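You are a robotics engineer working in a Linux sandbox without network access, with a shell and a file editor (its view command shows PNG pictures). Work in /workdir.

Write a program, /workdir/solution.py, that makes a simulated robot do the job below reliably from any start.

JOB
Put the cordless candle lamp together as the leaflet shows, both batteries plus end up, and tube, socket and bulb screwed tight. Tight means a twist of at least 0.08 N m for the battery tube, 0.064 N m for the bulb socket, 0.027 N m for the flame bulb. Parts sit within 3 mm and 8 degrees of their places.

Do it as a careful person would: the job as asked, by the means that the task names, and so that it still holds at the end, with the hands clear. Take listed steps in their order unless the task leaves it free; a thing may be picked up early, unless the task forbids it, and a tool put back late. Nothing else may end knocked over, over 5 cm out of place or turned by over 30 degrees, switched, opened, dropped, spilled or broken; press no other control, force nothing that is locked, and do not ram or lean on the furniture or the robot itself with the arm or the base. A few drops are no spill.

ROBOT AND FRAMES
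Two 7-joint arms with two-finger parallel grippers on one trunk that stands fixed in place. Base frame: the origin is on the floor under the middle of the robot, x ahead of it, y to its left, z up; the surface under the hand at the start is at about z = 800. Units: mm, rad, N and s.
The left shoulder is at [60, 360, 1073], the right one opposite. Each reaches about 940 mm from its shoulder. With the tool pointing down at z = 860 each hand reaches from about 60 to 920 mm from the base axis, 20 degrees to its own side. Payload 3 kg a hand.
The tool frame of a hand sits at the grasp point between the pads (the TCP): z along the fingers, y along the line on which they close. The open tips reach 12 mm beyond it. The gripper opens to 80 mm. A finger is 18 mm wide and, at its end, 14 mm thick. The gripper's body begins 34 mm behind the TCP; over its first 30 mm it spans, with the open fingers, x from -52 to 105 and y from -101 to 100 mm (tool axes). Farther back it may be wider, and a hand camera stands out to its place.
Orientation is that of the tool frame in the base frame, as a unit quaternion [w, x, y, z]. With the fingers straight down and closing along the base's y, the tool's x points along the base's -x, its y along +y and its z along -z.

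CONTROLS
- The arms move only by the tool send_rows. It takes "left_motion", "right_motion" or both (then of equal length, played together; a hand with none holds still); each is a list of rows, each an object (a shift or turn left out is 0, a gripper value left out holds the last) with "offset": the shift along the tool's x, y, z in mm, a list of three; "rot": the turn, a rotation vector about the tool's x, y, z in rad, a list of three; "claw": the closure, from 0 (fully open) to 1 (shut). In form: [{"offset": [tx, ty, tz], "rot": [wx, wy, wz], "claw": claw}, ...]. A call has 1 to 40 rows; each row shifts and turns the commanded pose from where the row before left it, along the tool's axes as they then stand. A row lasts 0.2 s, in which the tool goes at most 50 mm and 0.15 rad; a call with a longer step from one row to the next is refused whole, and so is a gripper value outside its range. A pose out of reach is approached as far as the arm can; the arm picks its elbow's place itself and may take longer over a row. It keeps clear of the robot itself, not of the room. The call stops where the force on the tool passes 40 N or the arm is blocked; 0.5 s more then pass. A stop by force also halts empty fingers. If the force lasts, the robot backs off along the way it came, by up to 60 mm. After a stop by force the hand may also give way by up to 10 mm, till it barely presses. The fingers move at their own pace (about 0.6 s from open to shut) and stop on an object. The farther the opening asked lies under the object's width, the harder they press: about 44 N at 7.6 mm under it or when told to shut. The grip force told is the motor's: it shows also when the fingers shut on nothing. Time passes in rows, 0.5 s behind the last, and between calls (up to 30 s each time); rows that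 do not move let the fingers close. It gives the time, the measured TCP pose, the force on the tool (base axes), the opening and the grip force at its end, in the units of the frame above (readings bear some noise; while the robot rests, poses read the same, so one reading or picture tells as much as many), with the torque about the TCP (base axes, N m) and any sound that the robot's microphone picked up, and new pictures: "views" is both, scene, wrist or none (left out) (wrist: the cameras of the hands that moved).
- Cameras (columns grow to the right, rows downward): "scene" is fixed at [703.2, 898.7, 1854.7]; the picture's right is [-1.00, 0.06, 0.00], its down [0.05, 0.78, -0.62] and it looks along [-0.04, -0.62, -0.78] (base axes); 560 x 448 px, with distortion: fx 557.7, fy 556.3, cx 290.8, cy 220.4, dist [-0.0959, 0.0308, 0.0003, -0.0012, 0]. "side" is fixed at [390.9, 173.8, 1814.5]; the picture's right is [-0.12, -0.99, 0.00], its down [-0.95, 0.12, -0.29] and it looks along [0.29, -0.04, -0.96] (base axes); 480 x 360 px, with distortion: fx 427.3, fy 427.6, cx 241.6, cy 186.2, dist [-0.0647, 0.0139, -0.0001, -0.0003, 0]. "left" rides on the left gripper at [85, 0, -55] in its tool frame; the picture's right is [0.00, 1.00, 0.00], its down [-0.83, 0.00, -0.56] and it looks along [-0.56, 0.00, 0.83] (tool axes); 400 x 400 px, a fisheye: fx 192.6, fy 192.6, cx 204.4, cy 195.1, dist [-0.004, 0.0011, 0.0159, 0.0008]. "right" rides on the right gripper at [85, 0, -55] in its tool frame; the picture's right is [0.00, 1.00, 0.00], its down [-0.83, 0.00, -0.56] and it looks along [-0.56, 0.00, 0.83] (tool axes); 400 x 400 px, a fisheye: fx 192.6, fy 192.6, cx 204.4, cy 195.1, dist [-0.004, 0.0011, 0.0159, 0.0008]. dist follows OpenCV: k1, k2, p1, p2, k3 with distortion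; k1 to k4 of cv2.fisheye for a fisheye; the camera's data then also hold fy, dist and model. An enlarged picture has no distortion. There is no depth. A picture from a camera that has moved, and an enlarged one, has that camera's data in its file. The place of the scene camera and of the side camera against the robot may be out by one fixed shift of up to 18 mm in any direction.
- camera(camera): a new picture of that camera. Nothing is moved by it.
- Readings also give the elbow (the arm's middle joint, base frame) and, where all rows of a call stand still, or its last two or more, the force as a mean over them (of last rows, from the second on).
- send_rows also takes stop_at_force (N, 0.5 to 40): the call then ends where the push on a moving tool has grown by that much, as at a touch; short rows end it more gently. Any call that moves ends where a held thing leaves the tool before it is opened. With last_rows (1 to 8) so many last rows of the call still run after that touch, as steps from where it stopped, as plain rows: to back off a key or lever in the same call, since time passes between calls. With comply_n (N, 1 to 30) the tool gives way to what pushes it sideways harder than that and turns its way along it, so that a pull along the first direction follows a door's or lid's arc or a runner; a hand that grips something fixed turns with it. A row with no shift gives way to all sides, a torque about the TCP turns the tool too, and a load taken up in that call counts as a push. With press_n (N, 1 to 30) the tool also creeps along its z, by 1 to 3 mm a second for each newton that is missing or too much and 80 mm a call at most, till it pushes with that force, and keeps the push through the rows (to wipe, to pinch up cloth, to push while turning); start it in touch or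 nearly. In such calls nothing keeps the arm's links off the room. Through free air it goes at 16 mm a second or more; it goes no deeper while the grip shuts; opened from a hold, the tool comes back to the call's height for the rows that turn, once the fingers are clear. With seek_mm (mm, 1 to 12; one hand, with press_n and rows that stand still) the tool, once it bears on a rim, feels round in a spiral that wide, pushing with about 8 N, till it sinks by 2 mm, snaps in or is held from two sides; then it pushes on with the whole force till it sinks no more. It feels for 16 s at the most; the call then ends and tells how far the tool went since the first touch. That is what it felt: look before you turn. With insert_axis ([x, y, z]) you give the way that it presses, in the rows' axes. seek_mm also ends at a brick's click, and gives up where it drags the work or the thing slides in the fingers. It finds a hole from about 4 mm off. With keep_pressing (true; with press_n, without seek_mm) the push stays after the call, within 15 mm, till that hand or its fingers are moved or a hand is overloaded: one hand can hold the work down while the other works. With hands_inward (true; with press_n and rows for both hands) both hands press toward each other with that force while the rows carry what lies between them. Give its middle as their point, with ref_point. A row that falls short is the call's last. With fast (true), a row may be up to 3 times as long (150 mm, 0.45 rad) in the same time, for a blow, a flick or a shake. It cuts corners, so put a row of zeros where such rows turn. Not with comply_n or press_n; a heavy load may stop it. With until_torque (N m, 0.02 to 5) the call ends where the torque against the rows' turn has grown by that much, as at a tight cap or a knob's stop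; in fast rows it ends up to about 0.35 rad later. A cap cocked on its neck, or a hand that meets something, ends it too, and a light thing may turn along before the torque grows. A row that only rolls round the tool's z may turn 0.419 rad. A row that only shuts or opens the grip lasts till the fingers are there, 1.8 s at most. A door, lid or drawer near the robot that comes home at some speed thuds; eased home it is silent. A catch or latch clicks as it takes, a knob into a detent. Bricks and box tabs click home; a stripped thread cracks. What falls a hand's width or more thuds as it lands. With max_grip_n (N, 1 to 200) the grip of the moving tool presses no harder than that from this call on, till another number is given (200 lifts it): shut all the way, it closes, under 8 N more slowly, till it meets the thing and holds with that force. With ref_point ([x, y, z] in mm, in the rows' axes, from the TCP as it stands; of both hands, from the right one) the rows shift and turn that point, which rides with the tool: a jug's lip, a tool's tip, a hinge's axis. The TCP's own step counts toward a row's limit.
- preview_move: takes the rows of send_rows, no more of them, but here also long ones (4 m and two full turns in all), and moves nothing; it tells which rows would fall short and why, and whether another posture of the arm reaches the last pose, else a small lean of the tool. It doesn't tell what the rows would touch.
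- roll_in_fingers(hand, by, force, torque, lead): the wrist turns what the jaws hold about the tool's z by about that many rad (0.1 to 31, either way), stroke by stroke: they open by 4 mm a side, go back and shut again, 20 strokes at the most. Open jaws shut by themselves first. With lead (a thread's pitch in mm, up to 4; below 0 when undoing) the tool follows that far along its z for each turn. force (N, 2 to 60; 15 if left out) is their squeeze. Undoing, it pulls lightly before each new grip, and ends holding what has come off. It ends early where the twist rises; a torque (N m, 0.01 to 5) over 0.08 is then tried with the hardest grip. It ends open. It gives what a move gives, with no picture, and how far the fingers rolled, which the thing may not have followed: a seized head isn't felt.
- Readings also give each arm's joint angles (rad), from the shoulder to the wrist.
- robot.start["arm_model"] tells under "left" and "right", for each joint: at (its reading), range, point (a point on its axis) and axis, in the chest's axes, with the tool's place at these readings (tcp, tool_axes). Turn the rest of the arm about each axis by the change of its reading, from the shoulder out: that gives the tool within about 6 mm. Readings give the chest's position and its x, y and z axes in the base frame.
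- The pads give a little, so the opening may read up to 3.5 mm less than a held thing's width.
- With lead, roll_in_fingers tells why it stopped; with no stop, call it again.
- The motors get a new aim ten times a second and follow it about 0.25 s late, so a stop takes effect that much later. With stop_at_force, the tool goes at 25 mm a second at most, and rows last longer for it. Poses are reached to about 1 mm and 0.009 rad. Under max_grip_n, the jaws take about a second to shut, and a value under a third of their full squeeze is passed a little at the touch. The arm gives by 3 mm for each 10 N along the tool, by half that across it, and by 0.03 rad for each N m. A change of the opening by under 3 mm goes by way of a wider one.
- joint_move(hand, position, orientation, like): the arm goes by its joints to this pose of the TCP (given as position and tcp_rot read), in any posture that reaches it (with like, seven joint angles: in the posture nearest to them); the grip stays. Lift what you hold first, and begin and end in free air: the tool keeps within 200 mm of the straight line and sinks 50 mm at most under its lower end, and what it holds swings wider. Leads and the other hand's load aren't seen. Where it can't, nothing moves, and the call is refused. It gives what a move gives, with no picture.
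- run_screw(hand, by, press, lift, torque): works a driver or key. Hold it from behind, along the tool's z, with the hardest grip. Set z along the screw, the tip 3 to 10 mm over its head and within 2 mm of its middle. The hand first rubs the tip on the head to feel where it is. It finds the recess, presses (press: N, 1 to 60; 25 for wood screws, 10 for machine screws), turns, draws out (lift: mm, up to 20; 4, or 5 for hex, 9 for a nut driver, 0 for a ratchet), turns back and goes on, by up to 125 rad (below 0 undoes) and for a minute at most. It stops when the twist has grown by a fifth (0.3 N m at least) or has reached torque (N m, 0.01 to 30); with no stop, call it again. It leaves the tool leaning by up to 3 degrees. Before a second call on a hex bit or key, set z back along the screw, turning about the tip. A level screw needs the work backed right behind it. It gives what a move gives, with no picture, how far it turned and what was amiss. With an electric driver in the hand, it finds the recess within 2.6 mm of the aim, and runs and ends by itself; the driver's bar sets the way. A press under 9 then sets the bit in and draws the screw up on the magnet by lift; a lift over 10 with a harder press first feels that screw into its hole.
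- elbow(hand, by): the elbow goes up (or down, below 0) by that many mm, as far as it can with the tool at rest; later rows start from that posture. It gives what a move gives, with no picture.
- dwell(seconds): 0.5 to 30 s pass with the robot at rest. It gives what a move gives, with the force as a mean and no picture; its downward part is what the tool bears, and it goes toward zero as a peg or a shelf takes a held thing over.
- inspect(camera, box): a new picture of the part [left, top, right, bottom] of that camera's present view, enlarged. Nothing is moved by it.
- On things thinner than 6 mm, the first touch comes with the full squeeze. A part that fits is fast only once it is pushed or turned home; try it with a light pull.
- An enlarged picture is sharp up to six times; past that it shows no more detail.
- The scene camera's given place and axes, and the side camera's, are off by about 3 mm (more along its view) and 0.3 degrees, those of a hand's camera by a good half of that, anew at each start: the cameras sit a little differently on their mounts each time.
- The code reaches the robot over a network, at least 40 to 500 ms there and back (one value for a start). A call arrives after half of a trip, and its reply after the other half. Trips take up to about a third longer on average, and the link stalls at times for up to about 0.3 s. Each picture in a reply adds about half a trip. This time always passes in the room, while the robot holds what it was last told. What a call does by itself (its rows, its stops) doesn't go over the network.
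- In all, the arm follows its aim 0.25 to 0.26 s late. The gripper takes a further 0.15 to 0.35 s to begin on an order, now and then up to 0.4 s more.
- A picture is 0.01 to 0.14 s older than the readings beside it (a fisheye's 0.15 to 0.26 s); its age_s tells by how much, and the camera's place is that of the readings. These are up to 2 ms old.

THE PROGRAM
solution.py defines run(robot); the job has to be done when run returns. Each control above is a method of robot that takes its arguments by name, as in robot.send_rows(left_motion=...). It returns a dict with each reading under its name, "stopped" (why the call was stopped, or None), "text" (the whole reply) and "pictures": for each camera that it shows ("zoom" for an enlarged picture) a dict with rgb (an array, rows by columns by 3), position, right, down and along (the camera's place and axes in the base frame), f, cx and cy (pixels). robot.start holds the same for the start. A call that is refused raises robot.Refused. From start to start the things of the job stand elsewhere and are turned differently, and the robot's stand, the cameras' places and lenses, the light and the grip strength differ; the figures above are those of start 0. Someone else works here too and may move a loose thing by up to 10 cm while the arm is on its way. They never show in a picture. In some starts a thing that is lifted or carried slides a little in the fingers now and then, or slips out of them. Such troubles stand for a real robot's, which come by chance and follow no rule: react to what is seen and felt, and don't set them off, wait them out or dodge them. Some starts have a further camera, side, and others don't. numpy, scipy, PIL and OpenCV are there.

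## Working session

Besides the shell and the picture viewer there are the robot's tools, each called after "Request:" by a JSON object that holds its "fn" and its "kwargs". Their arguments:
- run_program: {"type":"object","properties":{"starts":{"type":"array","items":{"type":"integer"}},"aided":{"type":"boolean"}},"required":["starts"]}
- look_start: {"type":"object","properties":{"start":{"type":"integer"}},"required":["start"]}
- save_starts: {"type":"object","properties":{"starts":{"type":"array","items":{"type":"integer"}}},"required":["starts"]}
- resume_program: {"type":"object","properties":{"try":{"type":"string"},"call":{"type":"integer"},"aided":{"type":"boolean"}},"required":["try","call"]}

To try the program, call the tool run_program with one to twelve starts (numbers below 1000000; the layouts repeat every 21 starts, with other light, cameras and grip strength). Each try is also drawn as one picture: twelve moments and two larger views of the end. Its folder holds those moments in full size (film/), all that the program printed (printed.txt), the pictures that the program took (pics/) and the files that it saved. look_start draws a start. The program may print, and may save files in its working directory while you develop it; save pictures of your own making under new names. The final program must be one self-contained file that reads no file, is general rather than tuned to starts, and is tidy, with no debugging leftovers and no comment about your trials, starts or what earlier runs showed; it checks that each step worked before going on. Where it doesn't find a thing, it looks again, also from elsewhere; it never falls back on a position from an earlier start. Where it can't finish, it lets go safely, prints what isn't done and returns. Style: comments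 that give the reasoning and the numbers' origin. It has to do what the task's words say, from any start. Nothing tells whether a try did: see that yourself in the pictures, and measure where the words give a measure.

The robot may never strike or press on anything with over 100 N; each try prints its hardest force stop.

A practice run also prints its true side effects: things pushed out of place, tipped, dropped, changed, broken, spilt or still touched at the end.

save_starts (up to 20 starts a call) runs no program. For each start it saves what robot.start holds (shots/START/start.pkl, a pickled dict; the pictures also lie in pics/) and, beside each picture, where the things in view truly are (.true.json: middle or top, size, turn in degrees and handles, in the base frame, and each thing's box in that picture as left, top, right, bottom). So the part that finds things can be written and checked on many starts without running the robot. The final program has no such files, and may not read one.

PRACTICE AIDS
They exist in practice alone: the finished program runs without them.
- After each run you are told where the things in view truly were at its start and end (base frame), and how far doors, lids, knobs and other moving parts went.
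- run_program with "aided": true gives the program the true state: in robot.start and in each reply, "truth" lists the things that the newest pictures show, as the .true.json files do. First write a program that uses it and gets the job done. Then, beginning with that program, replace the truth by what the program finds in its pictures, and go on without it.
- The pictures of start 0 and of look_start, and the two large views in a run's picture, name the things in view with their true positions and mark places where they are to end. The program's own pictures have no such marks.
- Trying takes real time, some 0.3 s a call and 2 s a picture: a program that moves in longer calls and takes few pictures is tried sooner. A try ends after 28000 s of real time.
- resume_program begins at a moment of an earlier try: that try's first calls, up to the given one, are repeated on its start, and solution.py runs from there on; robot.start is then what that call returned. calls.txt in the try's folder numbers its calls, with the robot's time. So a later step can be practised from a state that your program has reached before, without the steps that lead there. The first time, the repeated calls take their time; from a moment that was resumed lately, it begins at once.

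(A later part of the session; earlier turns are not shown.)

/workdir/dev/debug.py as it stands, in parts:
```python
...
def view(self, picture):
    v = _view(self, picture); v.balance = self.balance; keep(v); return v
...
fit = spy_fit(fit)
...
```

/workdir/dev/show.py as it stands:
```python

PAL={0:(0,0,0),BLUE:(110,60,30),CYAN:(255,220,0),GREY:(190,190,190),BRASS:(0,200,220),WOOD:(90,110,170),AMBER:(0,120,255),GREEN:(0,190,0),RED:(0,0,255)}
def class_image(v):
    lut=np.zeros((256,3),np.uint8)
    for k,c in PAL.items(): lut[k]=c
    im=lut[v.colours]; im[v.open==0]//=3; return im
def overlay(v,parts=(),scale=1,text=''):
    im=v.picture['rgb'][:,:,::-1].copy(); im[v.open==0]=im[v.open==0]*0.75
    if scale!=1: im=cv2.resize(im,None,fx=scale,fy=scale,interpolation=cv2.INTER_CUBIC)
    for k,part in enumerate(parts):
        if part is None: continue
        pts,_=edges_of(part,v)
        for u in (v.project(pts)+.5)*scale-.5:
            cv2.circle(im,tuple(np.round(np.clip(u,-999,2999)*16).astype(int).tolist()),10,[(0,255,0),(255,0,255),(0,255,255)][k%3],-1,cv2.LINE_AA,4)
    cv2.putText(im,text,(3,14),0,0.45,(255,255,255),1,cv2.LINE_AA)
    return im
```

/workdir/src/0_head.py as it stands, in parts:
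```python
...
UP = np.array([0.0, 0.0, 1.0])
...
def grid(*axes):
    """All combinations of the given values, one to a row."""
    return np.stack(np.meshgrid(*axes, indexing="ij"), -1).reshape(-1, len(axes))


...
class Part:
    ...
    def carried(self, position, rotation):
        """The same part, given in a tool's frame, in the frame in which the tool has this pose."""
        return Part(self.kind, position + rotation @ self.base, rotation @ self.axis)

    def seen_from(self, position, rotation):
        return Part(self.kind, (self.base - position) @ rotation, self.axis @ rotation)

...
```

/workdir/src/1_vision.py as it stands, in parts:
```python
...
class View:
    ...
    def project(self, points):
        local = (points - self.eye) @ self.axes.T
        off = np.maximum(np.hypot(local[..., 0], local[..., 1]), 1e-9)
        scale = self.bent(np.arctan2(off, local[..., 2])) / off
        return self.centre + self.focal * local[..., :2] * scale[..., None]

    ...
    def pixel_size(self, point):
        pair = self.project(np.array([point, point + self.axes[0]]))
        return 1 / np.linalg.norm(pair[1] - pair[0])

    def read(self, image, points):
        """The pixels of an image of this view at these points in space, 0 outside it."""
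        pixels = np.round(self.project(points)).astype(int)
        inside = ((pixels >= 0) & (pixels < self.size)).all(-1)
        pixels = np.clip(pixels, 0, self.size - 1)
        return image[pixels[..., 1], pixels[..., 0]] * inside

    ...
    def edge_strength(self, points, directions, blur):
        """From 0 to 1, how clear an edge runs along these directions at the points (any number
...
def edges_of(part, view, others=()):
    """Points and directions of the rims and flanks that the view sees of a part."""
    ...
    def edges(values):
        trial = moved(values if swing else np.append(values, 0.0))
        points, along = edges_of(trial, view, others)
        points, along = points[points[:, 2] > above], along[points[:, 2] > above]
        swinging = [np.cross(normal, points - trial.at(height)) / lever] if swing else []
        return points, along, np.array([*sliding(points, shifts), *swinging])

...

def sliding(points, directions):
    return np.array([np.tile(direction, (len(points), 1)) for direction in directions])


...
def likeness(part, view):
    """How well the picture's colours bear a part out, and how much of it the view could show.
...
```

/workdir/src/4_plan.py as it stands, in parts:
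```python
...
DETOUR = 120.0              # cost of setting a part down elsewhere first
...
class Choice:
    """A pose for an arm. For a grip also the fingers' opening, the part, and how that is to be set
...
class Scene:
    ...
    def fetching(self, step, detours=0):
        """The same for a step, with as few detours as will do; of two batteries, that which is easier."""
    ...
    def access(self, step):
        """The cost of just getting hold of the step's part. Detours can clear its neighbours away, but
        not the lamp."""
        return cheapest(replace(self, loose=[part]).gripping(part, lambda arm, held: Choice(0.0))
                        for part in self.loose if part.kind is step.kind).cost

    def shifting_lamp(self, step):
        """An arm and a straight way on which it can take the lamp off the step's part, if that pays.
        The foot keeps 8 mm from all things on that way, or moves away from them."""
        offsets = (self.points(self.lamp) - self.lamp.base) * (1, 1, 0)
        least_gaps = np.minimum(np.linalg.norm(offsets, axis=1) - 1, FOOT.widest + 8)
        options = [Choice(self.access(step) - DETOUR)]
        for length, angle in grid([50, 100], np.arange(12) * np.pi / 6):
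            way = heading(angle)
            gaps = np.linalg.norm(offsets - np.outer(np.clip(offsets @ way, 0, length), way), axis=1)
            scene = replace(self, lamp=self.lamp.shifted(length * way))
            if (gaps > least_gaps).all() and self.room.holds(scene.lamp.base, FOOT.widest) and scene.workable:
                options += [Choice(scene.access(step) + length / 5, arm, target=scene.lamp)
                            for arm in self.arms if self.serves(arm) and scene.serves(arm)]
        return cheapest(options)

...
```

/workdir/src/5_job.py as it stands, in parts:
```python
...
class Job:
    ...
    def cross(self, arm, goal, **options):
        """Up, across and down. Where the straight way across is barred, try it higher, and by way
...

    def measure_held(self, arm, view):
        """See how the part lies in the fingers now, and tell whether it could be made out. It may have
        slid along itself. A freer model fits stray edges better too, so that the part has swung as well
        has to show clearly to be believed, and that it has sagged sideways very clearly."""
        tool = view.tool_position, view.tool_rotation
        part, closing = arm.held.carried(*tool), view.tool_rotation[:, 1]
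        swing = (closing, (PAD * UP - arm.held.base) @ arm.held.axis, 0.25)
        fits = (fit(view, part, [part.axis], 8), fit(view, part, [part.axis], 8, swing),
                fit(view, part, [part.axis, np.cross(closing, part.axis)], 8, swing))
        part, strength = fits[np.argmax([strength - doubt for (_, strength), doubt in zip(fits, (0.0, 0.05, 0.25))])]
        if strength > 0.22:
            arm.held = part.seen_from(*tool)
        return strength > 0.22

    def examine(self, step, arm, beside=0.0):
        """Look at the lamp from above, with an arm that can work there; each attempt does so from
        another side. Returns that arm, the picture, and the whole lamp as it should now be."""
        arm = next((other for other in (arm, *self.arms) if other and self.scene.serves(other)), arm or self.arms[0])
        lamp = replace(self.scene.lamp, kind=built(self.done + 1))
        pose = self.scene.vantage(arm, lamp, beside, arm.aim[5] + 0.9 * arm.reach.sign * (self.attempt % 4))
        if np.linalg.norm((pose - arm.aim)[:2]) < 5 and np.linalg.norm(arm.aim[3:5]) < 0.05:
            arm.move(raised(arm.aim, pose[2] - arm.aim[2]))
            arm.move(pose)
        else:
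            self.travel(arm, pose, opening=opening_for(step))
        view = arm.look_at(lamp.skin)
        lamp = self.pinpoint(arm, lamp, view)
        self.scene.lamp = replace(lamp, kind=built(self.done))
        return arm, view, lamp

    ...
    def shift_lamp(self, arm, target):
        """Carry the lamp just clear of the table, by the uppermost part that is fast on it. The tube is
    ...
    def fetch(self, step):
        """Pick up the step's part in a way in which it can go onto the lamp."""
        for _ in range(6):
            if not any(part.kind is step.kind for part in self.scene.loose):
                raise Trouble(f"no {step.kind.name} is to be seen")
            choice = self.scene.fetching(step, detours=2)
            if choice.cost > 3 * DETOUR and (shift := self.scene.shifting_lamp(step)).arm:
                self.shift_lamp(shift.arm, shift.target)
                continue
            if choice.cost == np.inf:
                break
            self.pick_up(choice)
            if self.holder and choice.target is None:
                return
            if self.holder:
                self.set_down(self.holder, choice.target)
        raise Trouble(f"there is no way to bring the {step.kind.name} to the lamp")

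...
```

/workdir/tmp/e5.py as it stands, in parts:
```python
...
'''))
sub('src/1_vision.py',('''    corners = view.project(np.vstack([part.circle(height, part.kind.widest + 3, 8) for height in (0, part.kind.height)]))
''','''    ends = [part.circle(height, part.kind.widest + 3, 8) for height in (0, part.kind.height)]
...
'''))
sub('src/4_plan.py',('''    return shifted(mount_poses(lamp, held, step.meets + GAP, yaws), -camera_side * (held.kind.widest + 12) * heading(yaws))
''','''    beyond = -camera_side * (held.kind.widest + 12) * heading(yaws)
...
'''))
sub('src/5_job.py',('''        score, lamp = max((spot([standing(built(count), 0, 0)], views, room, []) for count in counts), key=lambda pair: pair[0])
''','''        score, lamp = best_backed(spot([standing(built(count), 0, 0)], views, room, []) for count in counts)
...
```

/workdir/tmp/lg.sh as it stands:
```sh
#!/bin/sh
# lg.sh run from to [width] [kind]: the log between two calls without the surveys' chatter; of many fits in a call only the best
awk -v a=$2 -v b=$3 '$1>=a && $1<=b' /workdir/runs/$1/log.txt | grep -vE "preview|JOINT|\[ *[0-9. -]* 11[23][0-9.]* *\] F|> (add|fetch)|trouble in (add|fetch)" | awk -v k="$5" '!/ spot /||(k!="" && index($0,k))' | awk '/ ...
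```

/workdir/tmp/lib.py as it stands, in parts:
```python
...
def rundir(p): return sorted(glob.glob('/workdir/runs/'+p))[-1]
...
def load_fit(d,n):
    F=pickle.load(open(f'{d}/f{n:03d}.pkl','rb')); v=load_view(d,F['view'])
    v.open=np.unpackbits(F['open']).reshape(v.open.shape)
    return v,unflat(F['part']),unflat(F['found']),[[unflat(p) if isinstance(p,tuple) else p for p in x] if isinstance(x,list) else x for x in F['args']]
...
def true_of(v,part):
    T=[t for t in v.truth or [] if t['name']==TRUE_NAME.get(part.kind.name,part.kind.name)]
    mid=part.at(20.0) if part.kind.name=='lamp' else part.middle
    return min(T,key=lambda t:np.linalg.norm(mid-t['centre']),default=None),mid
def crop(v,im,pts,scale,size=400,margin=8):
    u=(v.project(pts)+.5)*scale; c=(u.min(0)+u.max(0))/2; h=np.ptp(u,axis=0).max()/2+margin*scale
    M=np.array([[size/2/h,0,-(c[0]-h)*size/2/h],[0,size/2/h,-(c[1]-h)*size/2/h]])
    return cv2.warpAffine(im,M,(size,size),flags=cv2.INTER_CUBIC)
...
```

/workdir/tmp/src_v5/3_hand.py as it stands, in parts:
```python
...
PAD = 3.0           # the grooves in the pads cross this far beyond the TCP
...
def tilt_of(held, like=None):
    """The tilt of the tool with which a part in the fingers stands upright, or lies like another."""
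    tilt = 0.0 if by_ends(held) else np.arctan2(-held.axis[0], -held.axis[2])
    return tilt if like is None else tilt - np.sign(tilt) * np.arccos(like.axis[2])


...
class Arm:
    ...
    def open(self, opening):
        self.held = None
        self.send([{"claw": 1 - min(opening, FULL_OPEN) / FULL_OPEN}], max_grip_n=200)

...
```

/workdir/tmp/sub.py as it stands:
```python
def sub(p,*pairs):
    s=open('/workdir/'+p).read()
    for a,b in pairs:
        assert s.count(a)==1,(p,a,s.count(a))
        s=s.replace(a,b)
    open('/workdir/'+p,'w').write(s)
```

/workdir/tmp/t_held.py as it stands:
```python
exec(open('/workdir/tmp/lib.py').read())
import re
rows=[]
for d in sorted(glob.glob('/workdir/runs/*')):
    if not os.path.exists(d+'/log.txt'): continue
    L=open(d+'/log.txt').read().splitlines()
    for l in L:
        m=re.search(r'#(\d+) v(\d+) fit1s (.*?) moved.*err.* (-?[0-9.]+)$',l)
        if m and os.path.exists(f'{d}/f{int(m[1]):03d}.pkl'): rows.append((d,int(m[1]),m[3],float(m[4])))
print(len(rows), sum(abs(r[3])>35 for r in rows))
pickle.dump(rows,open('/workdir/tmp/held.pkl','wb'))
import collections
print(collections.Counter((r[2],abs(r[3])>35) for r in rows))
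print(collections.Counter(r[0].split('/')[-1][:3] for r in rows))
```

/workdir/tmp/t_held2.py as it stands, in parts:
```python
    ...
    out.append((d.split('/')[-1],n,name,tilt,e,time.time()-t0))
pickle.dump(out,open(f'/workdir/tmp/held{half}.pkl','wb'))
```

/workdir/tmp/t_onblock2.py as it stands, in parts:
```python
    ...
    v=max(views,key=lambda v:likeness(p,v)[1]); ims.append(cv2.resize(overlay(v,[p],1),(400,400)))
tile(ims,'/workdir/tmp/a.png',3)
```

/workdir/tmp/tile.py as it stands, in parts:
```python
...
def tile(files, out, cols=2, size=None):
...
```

```bash
cd /workdir; sh tmp/lg.sh 047_start219 75 94 200 | grep -v "> " | cut -c1-180; echo; sh tmp/lg.sh 047_start220 138 144 260 | grep -v "> "| cut -c1-260
```

```text
 75 179 . r n=18 {stop_at_force: 4.0} [ 839.5 -449.9 816.9] F [ 0. 0.2 -0.9] w 38.8 
 76 181 . r n=1 {max_grip_n: 30.0} [ 839.5 -449.9 816.9] F [-0.3 -0.2 0. ] w 18.1 
 78 189 . r n=35 [ 797.5 -383.6 963.5] F [ 0.5 0.9 -0.8] w 18.1 
 79 189 #8 v25 fit1 battery tube moved [ 0. -0. 1.4] s=0.38 like=0.42/0.88 err [-0.8 -0.3 -0.3] tilt 0/0 local [-97.1 -0. 45.5] -68.4
 79 189 #9 v25 fit1s battery tube moved [ 8.8 -24.9 11.2] s=0.48 like=0.89/0.83 err [ 3.1 -11.3 7.7] tilt 14/0 local [-78.3 0. 66.4] -54.2
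 79 189 #10 v25 fit2s battery tube moved [-10.7 30.9 8.5] s=0.34 like=-0.13/0.78 err [-6.2 15.1 4.4] tilt 16/0 local [-102.7 -0. 12.5] -84.3
 84 209 . r n=36 [ 801.7 -379.5 958.4] F [-0.8 0.7 -0.6] w 17.8 
 85 209 #11 v26 fit1 battery tube moved [-0. 0. 1.6] s=0.37 like=0.81/0.83 err [ 8. -10.3 6. ] tilt 0/14 local [-77. -0. 65.5] -54.2
 85 209 #12 v26 fit1s battery tube moved [-1.4 1.7 -8.8] s=0.41 like=0.17/0.87 err [ 7.5 -9.7 -4.3] tilt 1/14 local [-86.7 0. 69.8] -55.5
 85 209 #13 v26 fit2s battery tube moved [-17.9 22.2 -2.4] s=0.54 like=0.52/0.90 err [-0.4 0.1 0.2] tilt 14/14 local [-96.8 0. 44.6] -68.8
 85 209 #14 v26 fit2 foot moved [-3.7 0.3 0. ] s=0.40 like=0.79/0.52 err [-1.4 0.6 0. ] tilt 0/0 local [-142.6 2. 73.5] -54.5
 86 212 . r n=5 [ 781.2 -357. 950. ] F [ 0.1 0.1 -0.2] w 17.8 
 87 213 . r n=3 [ 780.8 -357.1 944. ] F [-0.4 0.2 0. ] w 17.8 
 88 215 . r n=7 {stop_at_force: 4.0} [ 781.2 -357.6 938.5] F [-0.9 0. 0.4] w 17.8 ["touch 7; the commanded pose now lies on the rows line, as far along as the tool got"]
 89 229 . r n=2 {press_n: 6, seek_mm: 3} [ 779.8 -358.1 920.4] F [-0.2 -0.2 0.6] w 17.7 [the right tool went since the first touch: [-1.4, -0.6, -18.0], stopped in row 2 (right han
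 90 230 . r n=1 {max_grip_n: 200} [ 779.8 -358. 920.5] F [ 1.1 1.4 -0.6] w 38.7 
 91 232 . r n=6 [ 780.1 -358.6 966.6] F [ 0.1 -0.3 0.2] w 38.7 
 93 238 . r n=22 [ 781.8 -361.9 977.2] F [-0.2 -0.1 1.3] w 38.7 
 94 238 #15 v27 fit2 lamp moved [ 4.4 -2.3 0. ] s=0.30 like=0.68/1.00 err [-0.4 -0.1 0. ] tilt 0/0 local [ 3.5 1.9 177. ] -0.4
 94 238 #16 v27 fit1 battery tube moved [ 0. 0. -8.2] s=0.10 like=0.13/1.00 err [ 47.6 -111.1 74.8] tilt 0/94 local [ 3.7 1.9 149.2] -0.4
 94 238 ! trouble in take_on_lamp the battery tube is not to be seen on the lamp

138 310 . r n=9 [706.6 -45.5 852.5] F [-0.7 0.5 -0.3] w 45.1 
139 310 #23 v34 fit2s candle sleeve moved [1.4 0.7 0. ] s=0.55 like=0.87/1.00 err [-0. -0.3 -0.5] tilt 90/90 local [-53. -1.9 76.5] -60.1
140 312 . r n=4 [708. -44.7 841.4] F [-0.4 0.3 0.1] w 45.1 
141 316 . r n=14 {stop_at_force: 4.0} [708.6 -45.5 816.5] F [-0.1 -0.1 -0.3] w 45.1 
142 318 . r n=1 {max_grip_n: 30.0} [708.6 -45.5 816.6] F [-0.2 0.8 0.3] w 24.2 
144 320 . r n=28 [707.6 -46.9 985.2] F [ 0.4 0. -0.1] w 0.0 [stopped in row 8 (right hand): the held thing left the tool; the commanded pose is now the measured one]
144 320 ! trouble in insert the candle sleeve left the fingers
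```

```bash
cd /workdir; export OMP_NUM_THREADS=1 OPENBLAS_NUM_THREADS=1; python tmp/t_held.py | head -1; cat > tmp/t_held5.py <<'E'
exec(open('/workdir/tmp/lib.py').read())
rows=pickle.load(open('/workdir/tmp/held.pkl','rb'))
half=int(sys.argv[1]); out=[]
def detail(v,q):
    P,Dn=edges_of(q,v)
    if len(P)<12: return np.zeros(0),np.zeros(0)
    s=v.edge_strength(P[None],Dn,0.2/v.pixel_size(P.mean(0)))[0]
    px=v.project(P); w=np.linalg.norm(v.project(P+0.1*Dn)-px,axis=1)/0.1
    return s,w
for d,n,name,tilt in rows[half::2]:
    try: v,p,f,a=load_fit(d,n)
    except Exception as e: continue
    y=v.tool_rotation[:,1]; h=a[2][1]
    r=[fit(v,p,[p.axis],8), fit(v,p,[p.axis],8,(y,h,0.25)), fit(v,p,[p.axis,np.cross(y,p.axis)],8,(y,h,0.25))]
    T,mid=true_of(v,p)
    if T is None: continue
    tt=min(T['tilt'],180-T['tilt'])
    e=[dict(s=s,like=likeness(q,v)[0],e=np.linalg.norm(q.middle-T['centre']),t=np.degrees(np.arccos(min(q.axis[2],1)))-tt,det=detail(v,q),h=q.kind.height) for q,s in r]
    out.append((d.split('/')[-1],n,name,np.degrees(tilt_of(p.seen_from(v.tool_position,v.tool_rotation))),e))
pickle.dump(out,open(f'/workdir/tmp/held{half}.pkl','wb'))
E
(python tmp/t_held5.py 0 & python tmp/t_held5.py 1; wait); cat > tmp/t_held6.py <<'E'
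import pickle,numpy as np
out=sorted(sum((pickle.load(open(f'/workdir/tmp/held{h}.pkl','rb')) for h in (0,1)),[]),key=lambda o:o[:2])
def err(x): return x['e']+abs(np.radians(x['t']))*x['h']/2
def run(name,rule,show=False):
    bad=[];tot=0
    for o in out:
        k=rule(o[4]); E=[err(x) for x in o[4]]; tot+=E[k]
        if E[k]>min(E)+2.5: bad.append(f"{o[0][:3]}_{o[0][9:]}#{o[1]} {o[2][-6:]} {o[3]:.0f} k{k} {E[k]:.0f}/{min(E):.0f}@{np.argmin(E)}")
    print(name,len(bad),f'{tot/len(out):.3f}',*(bad if show else ()),sep=' | ')
run('now',lambda e:np.argmax([x['s']-d for x,d in zip(e,(0,.05,.25))]),True)
for c in (0.0,0.1,0.2):
  for wt in (0,1):
    for m1,m2 in ((1.15,1.5),(1.25,1.5),(1.15,1.8),(1.3,1.8)):
        ev=lambda x:max(((x['det'][0]-c)*(x['det'][1] if wt else 1)).sum(),1e-6)
        run(f'c{c} w{wt} {m1} {m2}',lambda e:np.argmax([ev(x)/d for x,d in zip(e,(1,m1,m2))]))
E
python tmp/t_held6.py
```

```text
834 98
now | 5 | 1.280 | 028_52#21 attery -70 k2 15/4@0 | 037_155#40 socket -4 k0 4/1@2 | 041_155#13 attery -0 k1 8/5@2 | 047_219#9 y tube -68 k1 29/1@0 | 047_219#12 y tube -54 k0 29/1@2
c0.0 w0 1.15 1.5 | 5 | 1.231
c0.0 w0 1.25 1.5 | 4 | 1.221
c0.0 w0 1.15 1.8 | 3 | 1.202
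c0.0 w0 1.3 1.8 | 3 | 1.203
c0.0 w1 1.15 1.5 | 3 | 1.213
c0.0 w1 1.25 1.5 | 3 | 1.205
c0.0 w1 1.15 1.8 | 5 | 1.235
c0.0 w1 1.3 1.8 | 4 | 1.223
c0.1 w0 1.15 1.5 | 7 | 1.255
c0.1 w0 1.25 1.5 | 6 | 1.243
c0.1 w0 1.15 1.8 | 3 | 1.203
c0.1 w0 1.3 1.8 | 2 | 1.196
c0.1 w1 1.15 1.5 | 3 | 1.214
c0.1 w1 1.25 1.5 | 5 | 1.223
c0.1 w1 1.15 1.8 | 3 | 1.223
c0.1 w1 1.3 1.8 | 4 | 1.225
c0.2 w0 1.15 1.5 | 18 | 1.313
c0.2 w0 1.25 1.5 | 22 | 1.331
c0.2 w0 1.15 1.8 | 9 | 1.262
c0.2 w0 1.3 1.8 | 8 | 1.242
c0.2 w1 1.15 1.5 | 10 | 1.256
c0.2 w1 1.25 1.5 | 19 | 1.296
c0.2 w1 1.15 1.8 | 2 | 1.212
c0.2 w1 1.3 1.8 | 5 | 1.219
```

```bash
cd /workdir; cat > tmp/t_held7.py <<'E'
exec(open('/workdir/tmp/t_held6.py').read().split("run('now'")[0])
ev=lambda x:max(x['det'][0].sum(),1e-6)
# cases where a freer fit is truly better, and the strongest false alarms
for k in (1,2):
    good=[];false=[]
    for o in out:
        e=o[4]; E=[err(x) for x in e]; r=ev(e[k])/ev(e[0]); g=e[k]['s']-e[0]['s']
        tag=f"{o[0][:3]}_{o[0][9:]}#{o[1]} {o[2][-4:]} {o[3]:.0f} r{r:.2f} g{g:.2f} E{E[0]:.0f}>{E[k]:.0f}"
        if E[k]<min(E[:k])-2: good.append((r,tag))
        if E[k]>E[0]+2: false.append((r,tag))
    print(k,'GOOD',*[t for r,t in sorted(good)],sep=' | '); print(k,'FALSE',*[t for r,t in sorted(false)[::-1][:8]],sep=' | ')
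E
python tmp/t_held7.py
```

```text
1 | GOOD | 025_48#49 bulb 33 r1.06 g0.04 E15>13 | 027_52#6 tube 49 r1.11 g0.06 E6>3 | 025_48#47 bulb 46 r1.25 g0.12 E8>2 | 027_57#25 eeve -70 r1.27 g0.05 E28>25 | 041_155#13 tery -0 r1.42 g0.05 E15>8 | 045_205#22 tery -70 r1.44 g0.09 E14>9 | 035_137#142 cket -70 r1.46 g0.18 E3>1 | 035_137#95 cket -70 r1.52 g0.20 E3>1 | 047_219#12 tube -54 r1.56 g0.04 E29>27 | 046_215#22 tery -70 r1.61 g0.16 E14>9 | 026_48#8 tube -68 r1.68 g0.23 E7>2 | 028_52#29 tery -55 r1.76 g0.00 E9>7 | 037_155#38 cket 0 r3.27 g0.33 E9>3 | 047_220#28 eeve -70 r3.42 g0.42 E13>1
1 | FALSE | 047_221#23 tery 50 r1.16 g0.02 E1>5 | 030_98#13 tery -0 r1.11 g0.02 E0>10 | 023_71#41 bulb -30 r1.11 g0.02 E1>3 | 045_210#17 tery 0 r1.10 g0.01 E1>9 | 024_42#21 tery -70 r1.08 g0.03 E1>14 | 031_105#11 tery 0 r1.08 g0.02 E0>8 | 045_210#11 tery -0 r1.06 g-0.00 E1>9 | 027_54#22 tery 10 r1.05 g-0.01 E0>10
2 | GOOD | 037_155#40 cket -4 r1.15 g0.10 E4>1 | 042_155#88 cket -72 r1.26 g0.11 E3>1 | 029_85#3 foot 10 r1.51 g0.21 E3>0 | 045_205#24 tery -75 r1.93 g0.28 E14>1 | 041_155#13 tery -0 r2.45 g0.22 E15>5 | 047_219#28 tery -0 r2.52 g0.27 E7>1 | 027_57#25 eeve -70 r2.75 g0.43 E28>2 | 046_215#22 tery -70 r2.86 g0.40 E14>1 | 045_205#22 tery -70 r2.87 g0.38 E14>1 | 047_219#12 tube -54 r6.04 g0.17 E29>1
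2 | FALSE | 024_42#21 tery -70 r1.69 g0.16 E1>11 | 028_52#26 tery -55 r1.58 g0.22 E9>13 | 041_155#23 tery -70 r1.56 g-0.00 E1>15 | 028_52#29 tery -55 r1.55 g0.17 E9>15 | 028_52#21 tery -70 r1.38 g0.33 E4>15 | 034_141#27 ring 0 r1.35 g0.07 E1>7 | 035_138#31 ring -0 r1.35 g0.07 E1>7 | 036_138#32 ring -0 r1.33 g0.07 E1>8
```

```bash
cd /workdir/tmp; python - <<'E'
from sub import sub
sub('src/5_job.py',
('''It may have
        slid along itself. A freer model fits stray edges better too, so that the part has swung as well
        has to show clearly to be believed, and that it has sagged sideways very clearly."""
''','''It may have
        slid along itself, swung as well, or even sagged sideways. A freer model fits stray edges better
        too, so it has to explain a fifth, or four fifths, more of the edges. Their sum counts, not their
        mean, which would favour a part seen end on, with its faint flanks hidden."""
'''),
('''        part, strength = fits[np.argmax([strength - doubt for (_, strength), doubt in zip(fits, (0.0, 0.05, 0.25))])]
''','''        evidence = [strength * len(edges_of(found, view)[0]) for found, strength in fits]
        part, strength = fits[np.argmax(np.divide(evidence, (1.0, 1.2, 1.8)))]
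'''),
('''            choice = self.scene.fetching(step, detours=2)
            if choice.cost > 3 * DETOUR and (shift := self.scene.shifting_lamp(step)).arm:
                self.shift_lamp(shift.arm, shift.target)
                continue
''','''            if (shift := self.scene.shifting_lamp(step)).arm:
                self.shift_lamp(shift.arm, shift.target)
            choice = self.scene.fetching(step, detours=2)
'''))
sub('src/4_plan.py',
('''        options = [Choice(self.access(step) - DETOUR)]
        for length, angle in grid([50, 100], np.arange(12) * np.pi / 6):
''','''        options = [Choice(self.access(step) - DETOUR)]
        for length, angle in grid([50, 100], np.arange(12) * np.pi / 6) if options[0].cost > 0 else ():
'''))
E
cd /workdir; export OMP_NUM_THREADS=1 OPENBLAS_NUM_THREADS=1; cat > tmp/t_held8.py <<'E'
exec(open('/workdir/tmp/lib.py').read())
rows=pickle.load(open('/workdir/tmp/held.pkl','rb'))
for d,n,name,tilt in rows[int(sys.argv[1])::2]:
    v,p,f,a=load_fit(d,n); T,mid=true_of(v,p)
    r=[fit(v,p,[p.axis],k) for k in (8,16)]
    if T and np.linalg.norm(r[0][0].base-r[1][0].base)>1.5:
        print(d.split('/')[-1],n,name[-7:],f'{tilt:.0f}',*[f"s{s:.2f} e{np.linalg.norm(q.middle-T['centre']):.0f} m{(q.base-p.base)@p.axis:.0f}" for q,s in r],sep=' ',end='; ')
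E
(python tmp/t_held8.py 0 > tmp/p1.txt & python tmp/t_held8.py 1 > tmp/p2.txt; wait); cat tmp/p1.txt tmp/p2.txt
```

```text
022_start66 24 battery -50 s0.60 e2 m-2 s0.56 e6 m-6; 029_start85 3 foot 6 s0.38 e2 m-1 s0.41 e3 m-2; 036_start135 10 ry tube -68 s0.39 e2 m-1 s0.32 e6 m-6; 041_start155 13 battery 5 s0.26 e15 m2 s0.51 e1 m-12; 046_start213 32 battery -50 s0.65 e1 m-0 s0.54 e17 m-17; 047_start219 28 battery 4 s0.25 e7 m-6 s0.51 e1 m-12; 028_start59 27 battery 53 s0.26 e0 m-1 s0.29 e18 m17; 029_start87 24 battery -50 s0.62 e1 m1 s0.53 e18 m-17; 035_start140 19 battery -51 s0.58 e6 m-6 s0.58 e4 m-4; 037_start155 38  socket -4 s0.19 e9 m-1 s0.59 e2 m-11; 047_start218 12 ry tube -69 s0.33 e1 m0 s0.29 e2 m-2; 
```

```bash
cd /workdir; python - <<'E'
import re
s=open('src/5_job.py').read()
a=s.index('    def measure_held'); b=s.index('    def examine')
s=s[:a]+'''    def measure_held(self, arm, view):
        """See how the part lies in the fingers now, and tell whether it could be made out. It may have
        slid along itself a little or far, swung as well, or even sagged sideways. A freer model fits
        stray edges better too, so it has to explain more of them by some factor. Their sum counts, not
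        their mean, which would favour a part seen end on, with its faint flanks hidden."""
        tool = view.tool_position, view.tool_rotation
        part, closing = arm.held.carried(*tool), view.tool_rotation[:, 1]
        along, aside = part.axis, np.cross(closing, part.axis)
        swing = (closing, (PAD * UP - arm.held.base) @ arm.held.axis, 0.25)
        fits = ((1.0, fit(view, part, [along], 8)), (1.3, fit(view, part, [along], 16)),
                (1.2, fit(view, part, [along], 8, swing)), (1.8, fit(view, part, [along, aside], 8, swing)))
        evidence = [strength * len(edges_of(found, view)[0]) / factor for factor, (found, strength) in fits]
        part, strength = fits[np.argmax(evidence)][1]
        if strength > 0.22:
            arm.held = part.seen_from(*tool)
        return strength > 0.22

'''+s[b:]
open('src/5_job.py','w').write(s)
E
export OMP_NUM_THREADS=1 OPENBLAS_NUM_THREADS=1; cat > tmp/t_held9.py <<'E'
exec(open('/workdir/tmp/lib.py').read())
from types import SimpleNamespace as NS
rows=pickle.load(open('/workdir/tmp/held.pkl','rb')); tot=[]
for d,n,name,tilt in rows[int(sys.argv[1])::2]:
    v,p,f,a=load_fit(d,n); T,mid=true_of(v,p); tool=v.tool_position,v.tool_rotation
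    if not T: continue
    arm=NS(held=p.seen_from(*tool)); ok=Job.measure_held(None,arm,v); q=arm.held.carried(*tool)
    e=np.linalg.norm(q.middle-T['centre']); t=np.degrees(np.arccos(min(q.axis[2],1)))-min(T['tilt'],180-T['tilt']); tot.append(e)
    if e>3.2 or abs(t)>4 or not ok: print(d.split('/')[-1],n,name[-7:],f"{np.degrees(tilt_of(arm.held)):.0f} ok={ok} e{e:.0f} t{t:.0f}",end='; ')
print('mean',np.mean(tot))
E
(python tmp/t_held9.py 0 > tmp/p1.txt & python tmp/t_held9.py 1 > tmp/p2.txt; wait); cat tmp/p1.txt tmp/p2.txt
```

```text
024_start42 21 battery -57 ok=True e8 t13; 027_start52 6 ry tube 49 ok=True e3 t-3; 028_start52 26 battery -57 ok=True e4 t-9; 041_start153 37 ly ring -70 ok=True e2 t-5; 041_start154 36 ly ring 35 ok=False e1 t-5; 041_start155 38 ly ring -70 ok=True e0 t-4; 041_start157 30 ly ring -70 ok=True e1 t-5; 041_start158 32 ly ring -65 ok=True e1 t-5; 042_start155 88  socket -72 ok=True e3 t0; mean 0.9889630316222907
025_start48 49 me bulb 33 ok=True e2 t-26; 028_start52 23 battery -55 ok=True e5 t-10; 028_start52 29 battery -69 ok=True e6 t3; 028_start54 52 me bulb 45 ok=True e1 t-14; 035_start140 19 battery -45 ok=True e6 t0; 041_start153 34 ly ring -70 ok=True e1 t-5; 041_start154 38 ly ring 35 ok=False e1 t-5; 041_start155 41 ly ring -70 ok=True e1 t-5; 041_start157 33 ly ring -70 ok=True e1 t-5; 041_start158 35 ly ring -65 ok=True e1 t-5; 046_start214 8 ry tube -68 ok=True e4 t0; mean 1.018273214132061
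```

```bash
cd /workdir; export OMP_NUM_THREADS=1 OPENBLAS_NUM_THREADS=1; cat > tmp/t_held10.py <<'E'
exec(open('/workdir/tmp/lib.py').read())
ims=[]
for d,n in (('024_start42',21),('035_start140',19),('046_start214',8),('028_start52',21)):
    v,p,f,a=load_fit(rundir(d),n); y=v.tool_rotation[:,1]; h=a[2][1]; sw=(y,h,0.25); T,_=true_of(v,p)
    r=[fit(v,p,[p.axis],8),fit(v,p,[p.axis],16),fit(v,p,[p.axis],8,sw),fit(v,p,[p.axis,np.cross(y,p.axis)],8,sw)]
    print(d,*[f"s{s:.2f} n{len(edges_of(q,v)[0])} ev{s*len(edges_of(q,v)[0]):.0f} e{np.linalg.norm(q.middle-T['centre']):.0f} |" for q,s in r], 'prior n',len(edges_of(p,v)[0]))
    im=overlay(v,[r[0][0]],3); im=np.clip(255*(im/255.)**0.7,0,255).astype(np.uint8); ims.append(crop(v,im,p.skin,3,330))
tile(ims,'/workdir/tmp/a.png',4)
E
python tmp/t_held10.py
```

```text
024_start42 s0.50 n74 ev37 e1 | s0.50 n74 ev37 e1 | s0.52 n91 ev47 e8 | s0.65 n96 ev62 e6 | prior n 73
035_start140 s0.58 n91 ev52 e6 | s0.58 n87 ev50 e4 | s0.57 n96 ev55 e3 | s0.51 n48 ev24 e10 | prior n 80
046_start214 s0.31 n150 ev47 e4 | s0.31 n150 ev47 e4 | s0.32 n150 ev48 e3 | s0.31 n143 ev45 e5 | prior n 108
028_start52 s0.31 n72 ev22 e3 | s0.31 n72 ev22 e3 | s0.43 n42 ev18 e6 | s0.64 n48 ev31 e10 | prior n 73
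```

View /workdir/tmp/a.png

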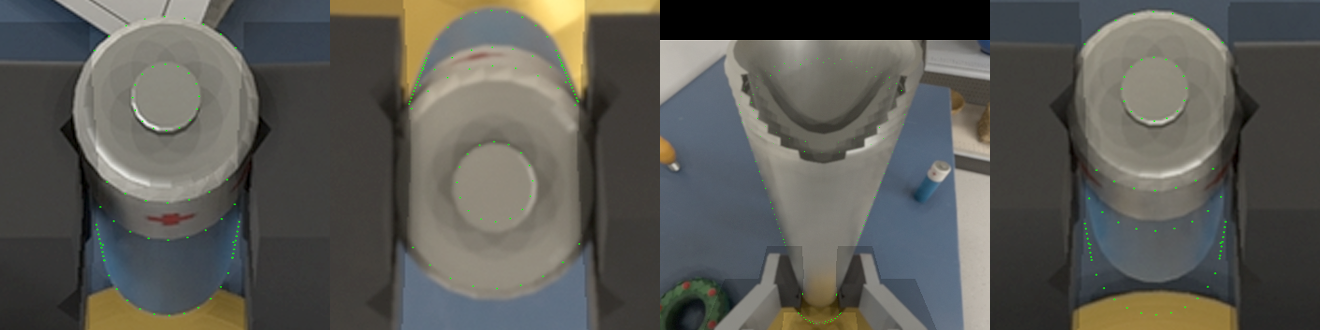

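```bash
cd /workdir; sed -i "s/^ev=lambda.*/ev=lambda x:max((x['det'][0]*x['det'][1]).sum(),1e-6)/" tmp/t_held7.py; python tmp/t_held7.py
```

```text
1 | GOOD | 025_48#49 bulb 33 r1.02 g0.04 E15>13 | 027_52#6 tube 49 r1.11 g0.06 E6>3 | 025_48#47 bulb 46 r1.13 g0.12 E8>2 | 028_52#29 tery -55 r1.22 g0.00 E9>7 | 047_219#12 tube -54 r1.33 g0.04 E29>27 | 027_57#25 eeve -70 r1.34 g0.05 E28>25 | 045_205#22 tery -70 r1.35 g0.09 E14>9 | 041_155#13 tery -0 r1.45 g0.05 E15>8 | 046_215#22 tery -70 r1.45 g0.16 E14>9 | 035_137#142 cket -70 r1.47 g0.18 E3>1 | 035_137#95 cket -70 r1.55 g0.20 E3>1 | 026_48#8 tube -68 r1.62 g0.23 E7>2 | 047_220#28 eeve -70 r2.50 g0.42 E13>1 | 037_155#38 cket 0 r2.71 g0.33 E9>3
1 | FALSE | 023_71#41 bulb -30 r1.15 g0.02 E1>3 | 047_221#23 tery 50 r1.10 g0.02 E1>5 | 045_210#17 tery 0 r1.03 g0.01 E1>9 | 045_210#11 tery -0 r1.01 g-0.00 E1>9 | 043_155#43 bulb 25 r1.01 g0.02 E0>3 | 031_105#11 tery 0 r1.00 g0.02 E0>8 | 030_98#13 tery -0 r0.99 g0.02 E0>10 | 045_204#15 tery 0 r0.99 g-0.00 E1>9
2 | GOOD | 037_155#40 cket -4 r1.17 g0.10 E4>1 | 042_155#88 cket -72 r1.21 g0.11 E3>1 | 045_205#24 tery -75 r1.62 g0.28 E14>1 | 029_85#3 foot 10 r1.70 g0.21 E3>0 | 027_57#25 eeve -70 r2.14 g0.43 E28>2 | 046_215#22 tery -70 r2.20 g0.40 E14>1 | 045_205#22 tery -70 r2.22 g0.38 E14>1 | 047_219#12 tube -54 r2.61 g0.17 E29>1 | 041_155#13 tery -0 r2.63 g0.22 E15>5 | 047_219#28 tery -0 r2.70 g0.27 E7>1
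2 | FALSE | 028_52#26 tery -55 r1.48 g0.22 E9>13 | 028_52#29 tery -55 r1.43 g0.17 E9>15 | 023_71#29 ring -0 r1.33 g0.09 E1>3 | 031_113#41 bulb -30 r1.31 g0.19 E1>4 | 027_58#36 ring 0 r1.30 g0.06 E1>3 | 046_213#48 ring -0 r1.28 g0.07 E1>4 | 035_138#31 ring -0 r1.28 g0.07 E1>7 | 028_52#21 tery -70 r1.28 g0.33 E4>15
```

```bash
cd /workdir/tmp; python - <<'E'
from sub import sub
sub('src/1_vision.py',
('''def sliding(points, directions):''','''def explained(view, part):
    """How many pixels of edge a part explains. Unlike the mean strength, this does not favour a pose
    in which it is seen end on, with its faint flanks hidden."""
    points, along = edges_of(part, view)
    if not len(points):
        return 0.0
    lengths = np.linalg.norm(view.project(points + along) - view.project(points), axis=1)
    return view.edge_strength(points[None], along, 0.2 / view.pixel_size(points.mean(0)))[0] @ lengths


def sliding(points, directions):'''))
sub('src/5_job.py',
('''has to explain more of them by some factor. Their sum counts, not
        their mean, which would favour a part seen end on, with its faint flanks hidden."""''','''has to explain more of them by some factor."""'''),
('''(1.2, fit(view, part, [along], 8, swing)), (1.8, fit(''','''(1.25, fit(view, part, [along], 8, swing)), (1.6, fit('''),
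('''        evidence = [strength * len(edges_of(found, view)[0]) / factor for factor, (found, strength) in fits]
        part, strength = fits[np.argmax(evidence)][1]
''','''        part, strength = fits[np.argmax([explained(view, found) / factor for factor, (found, _) in fits])][1]
'''))
E
cd /workdir; export OMP_NUM_THREADS=1 OPENBLAS_NUM_THREADS=1; (python tmp/t_held9.py 0 > tmp/p1.txt & python tmp/t_held9.py 1 > tmp/p2.txt; wait); cat tmp/p1.txt tmp/p2.txt | tr ';' '\n' | grep -v "ly ring" | tr '\n' ';'; cp -r src tmp/src_v6a; ./mk.sh
```

```text
025_start48 47 me bulb 46 ok=True e1 t-14; 027_start52 6 ry tube 49 ok=True e3 t-3; 028_start52 26 battery -55 ok=True e4 t-11; 042_start155 88  socket -72 ok=True e3 t0; mean 0.9717267142422004;025_start48 49 me bulb 33 ok=True e2 t-26; 028_start52 23 battery -55 ok=True e4 t-11; 028_start52 29 battery -55 ok=True e4 t-12; 028_start54 52 me bulb 45 ok=True e1 t-14; 035_start140 19 battery -45 ok=True e6 t0; 046_start214 8 ry tube -68 ok=True e4 t0; mean 1.0143144484181303;
```

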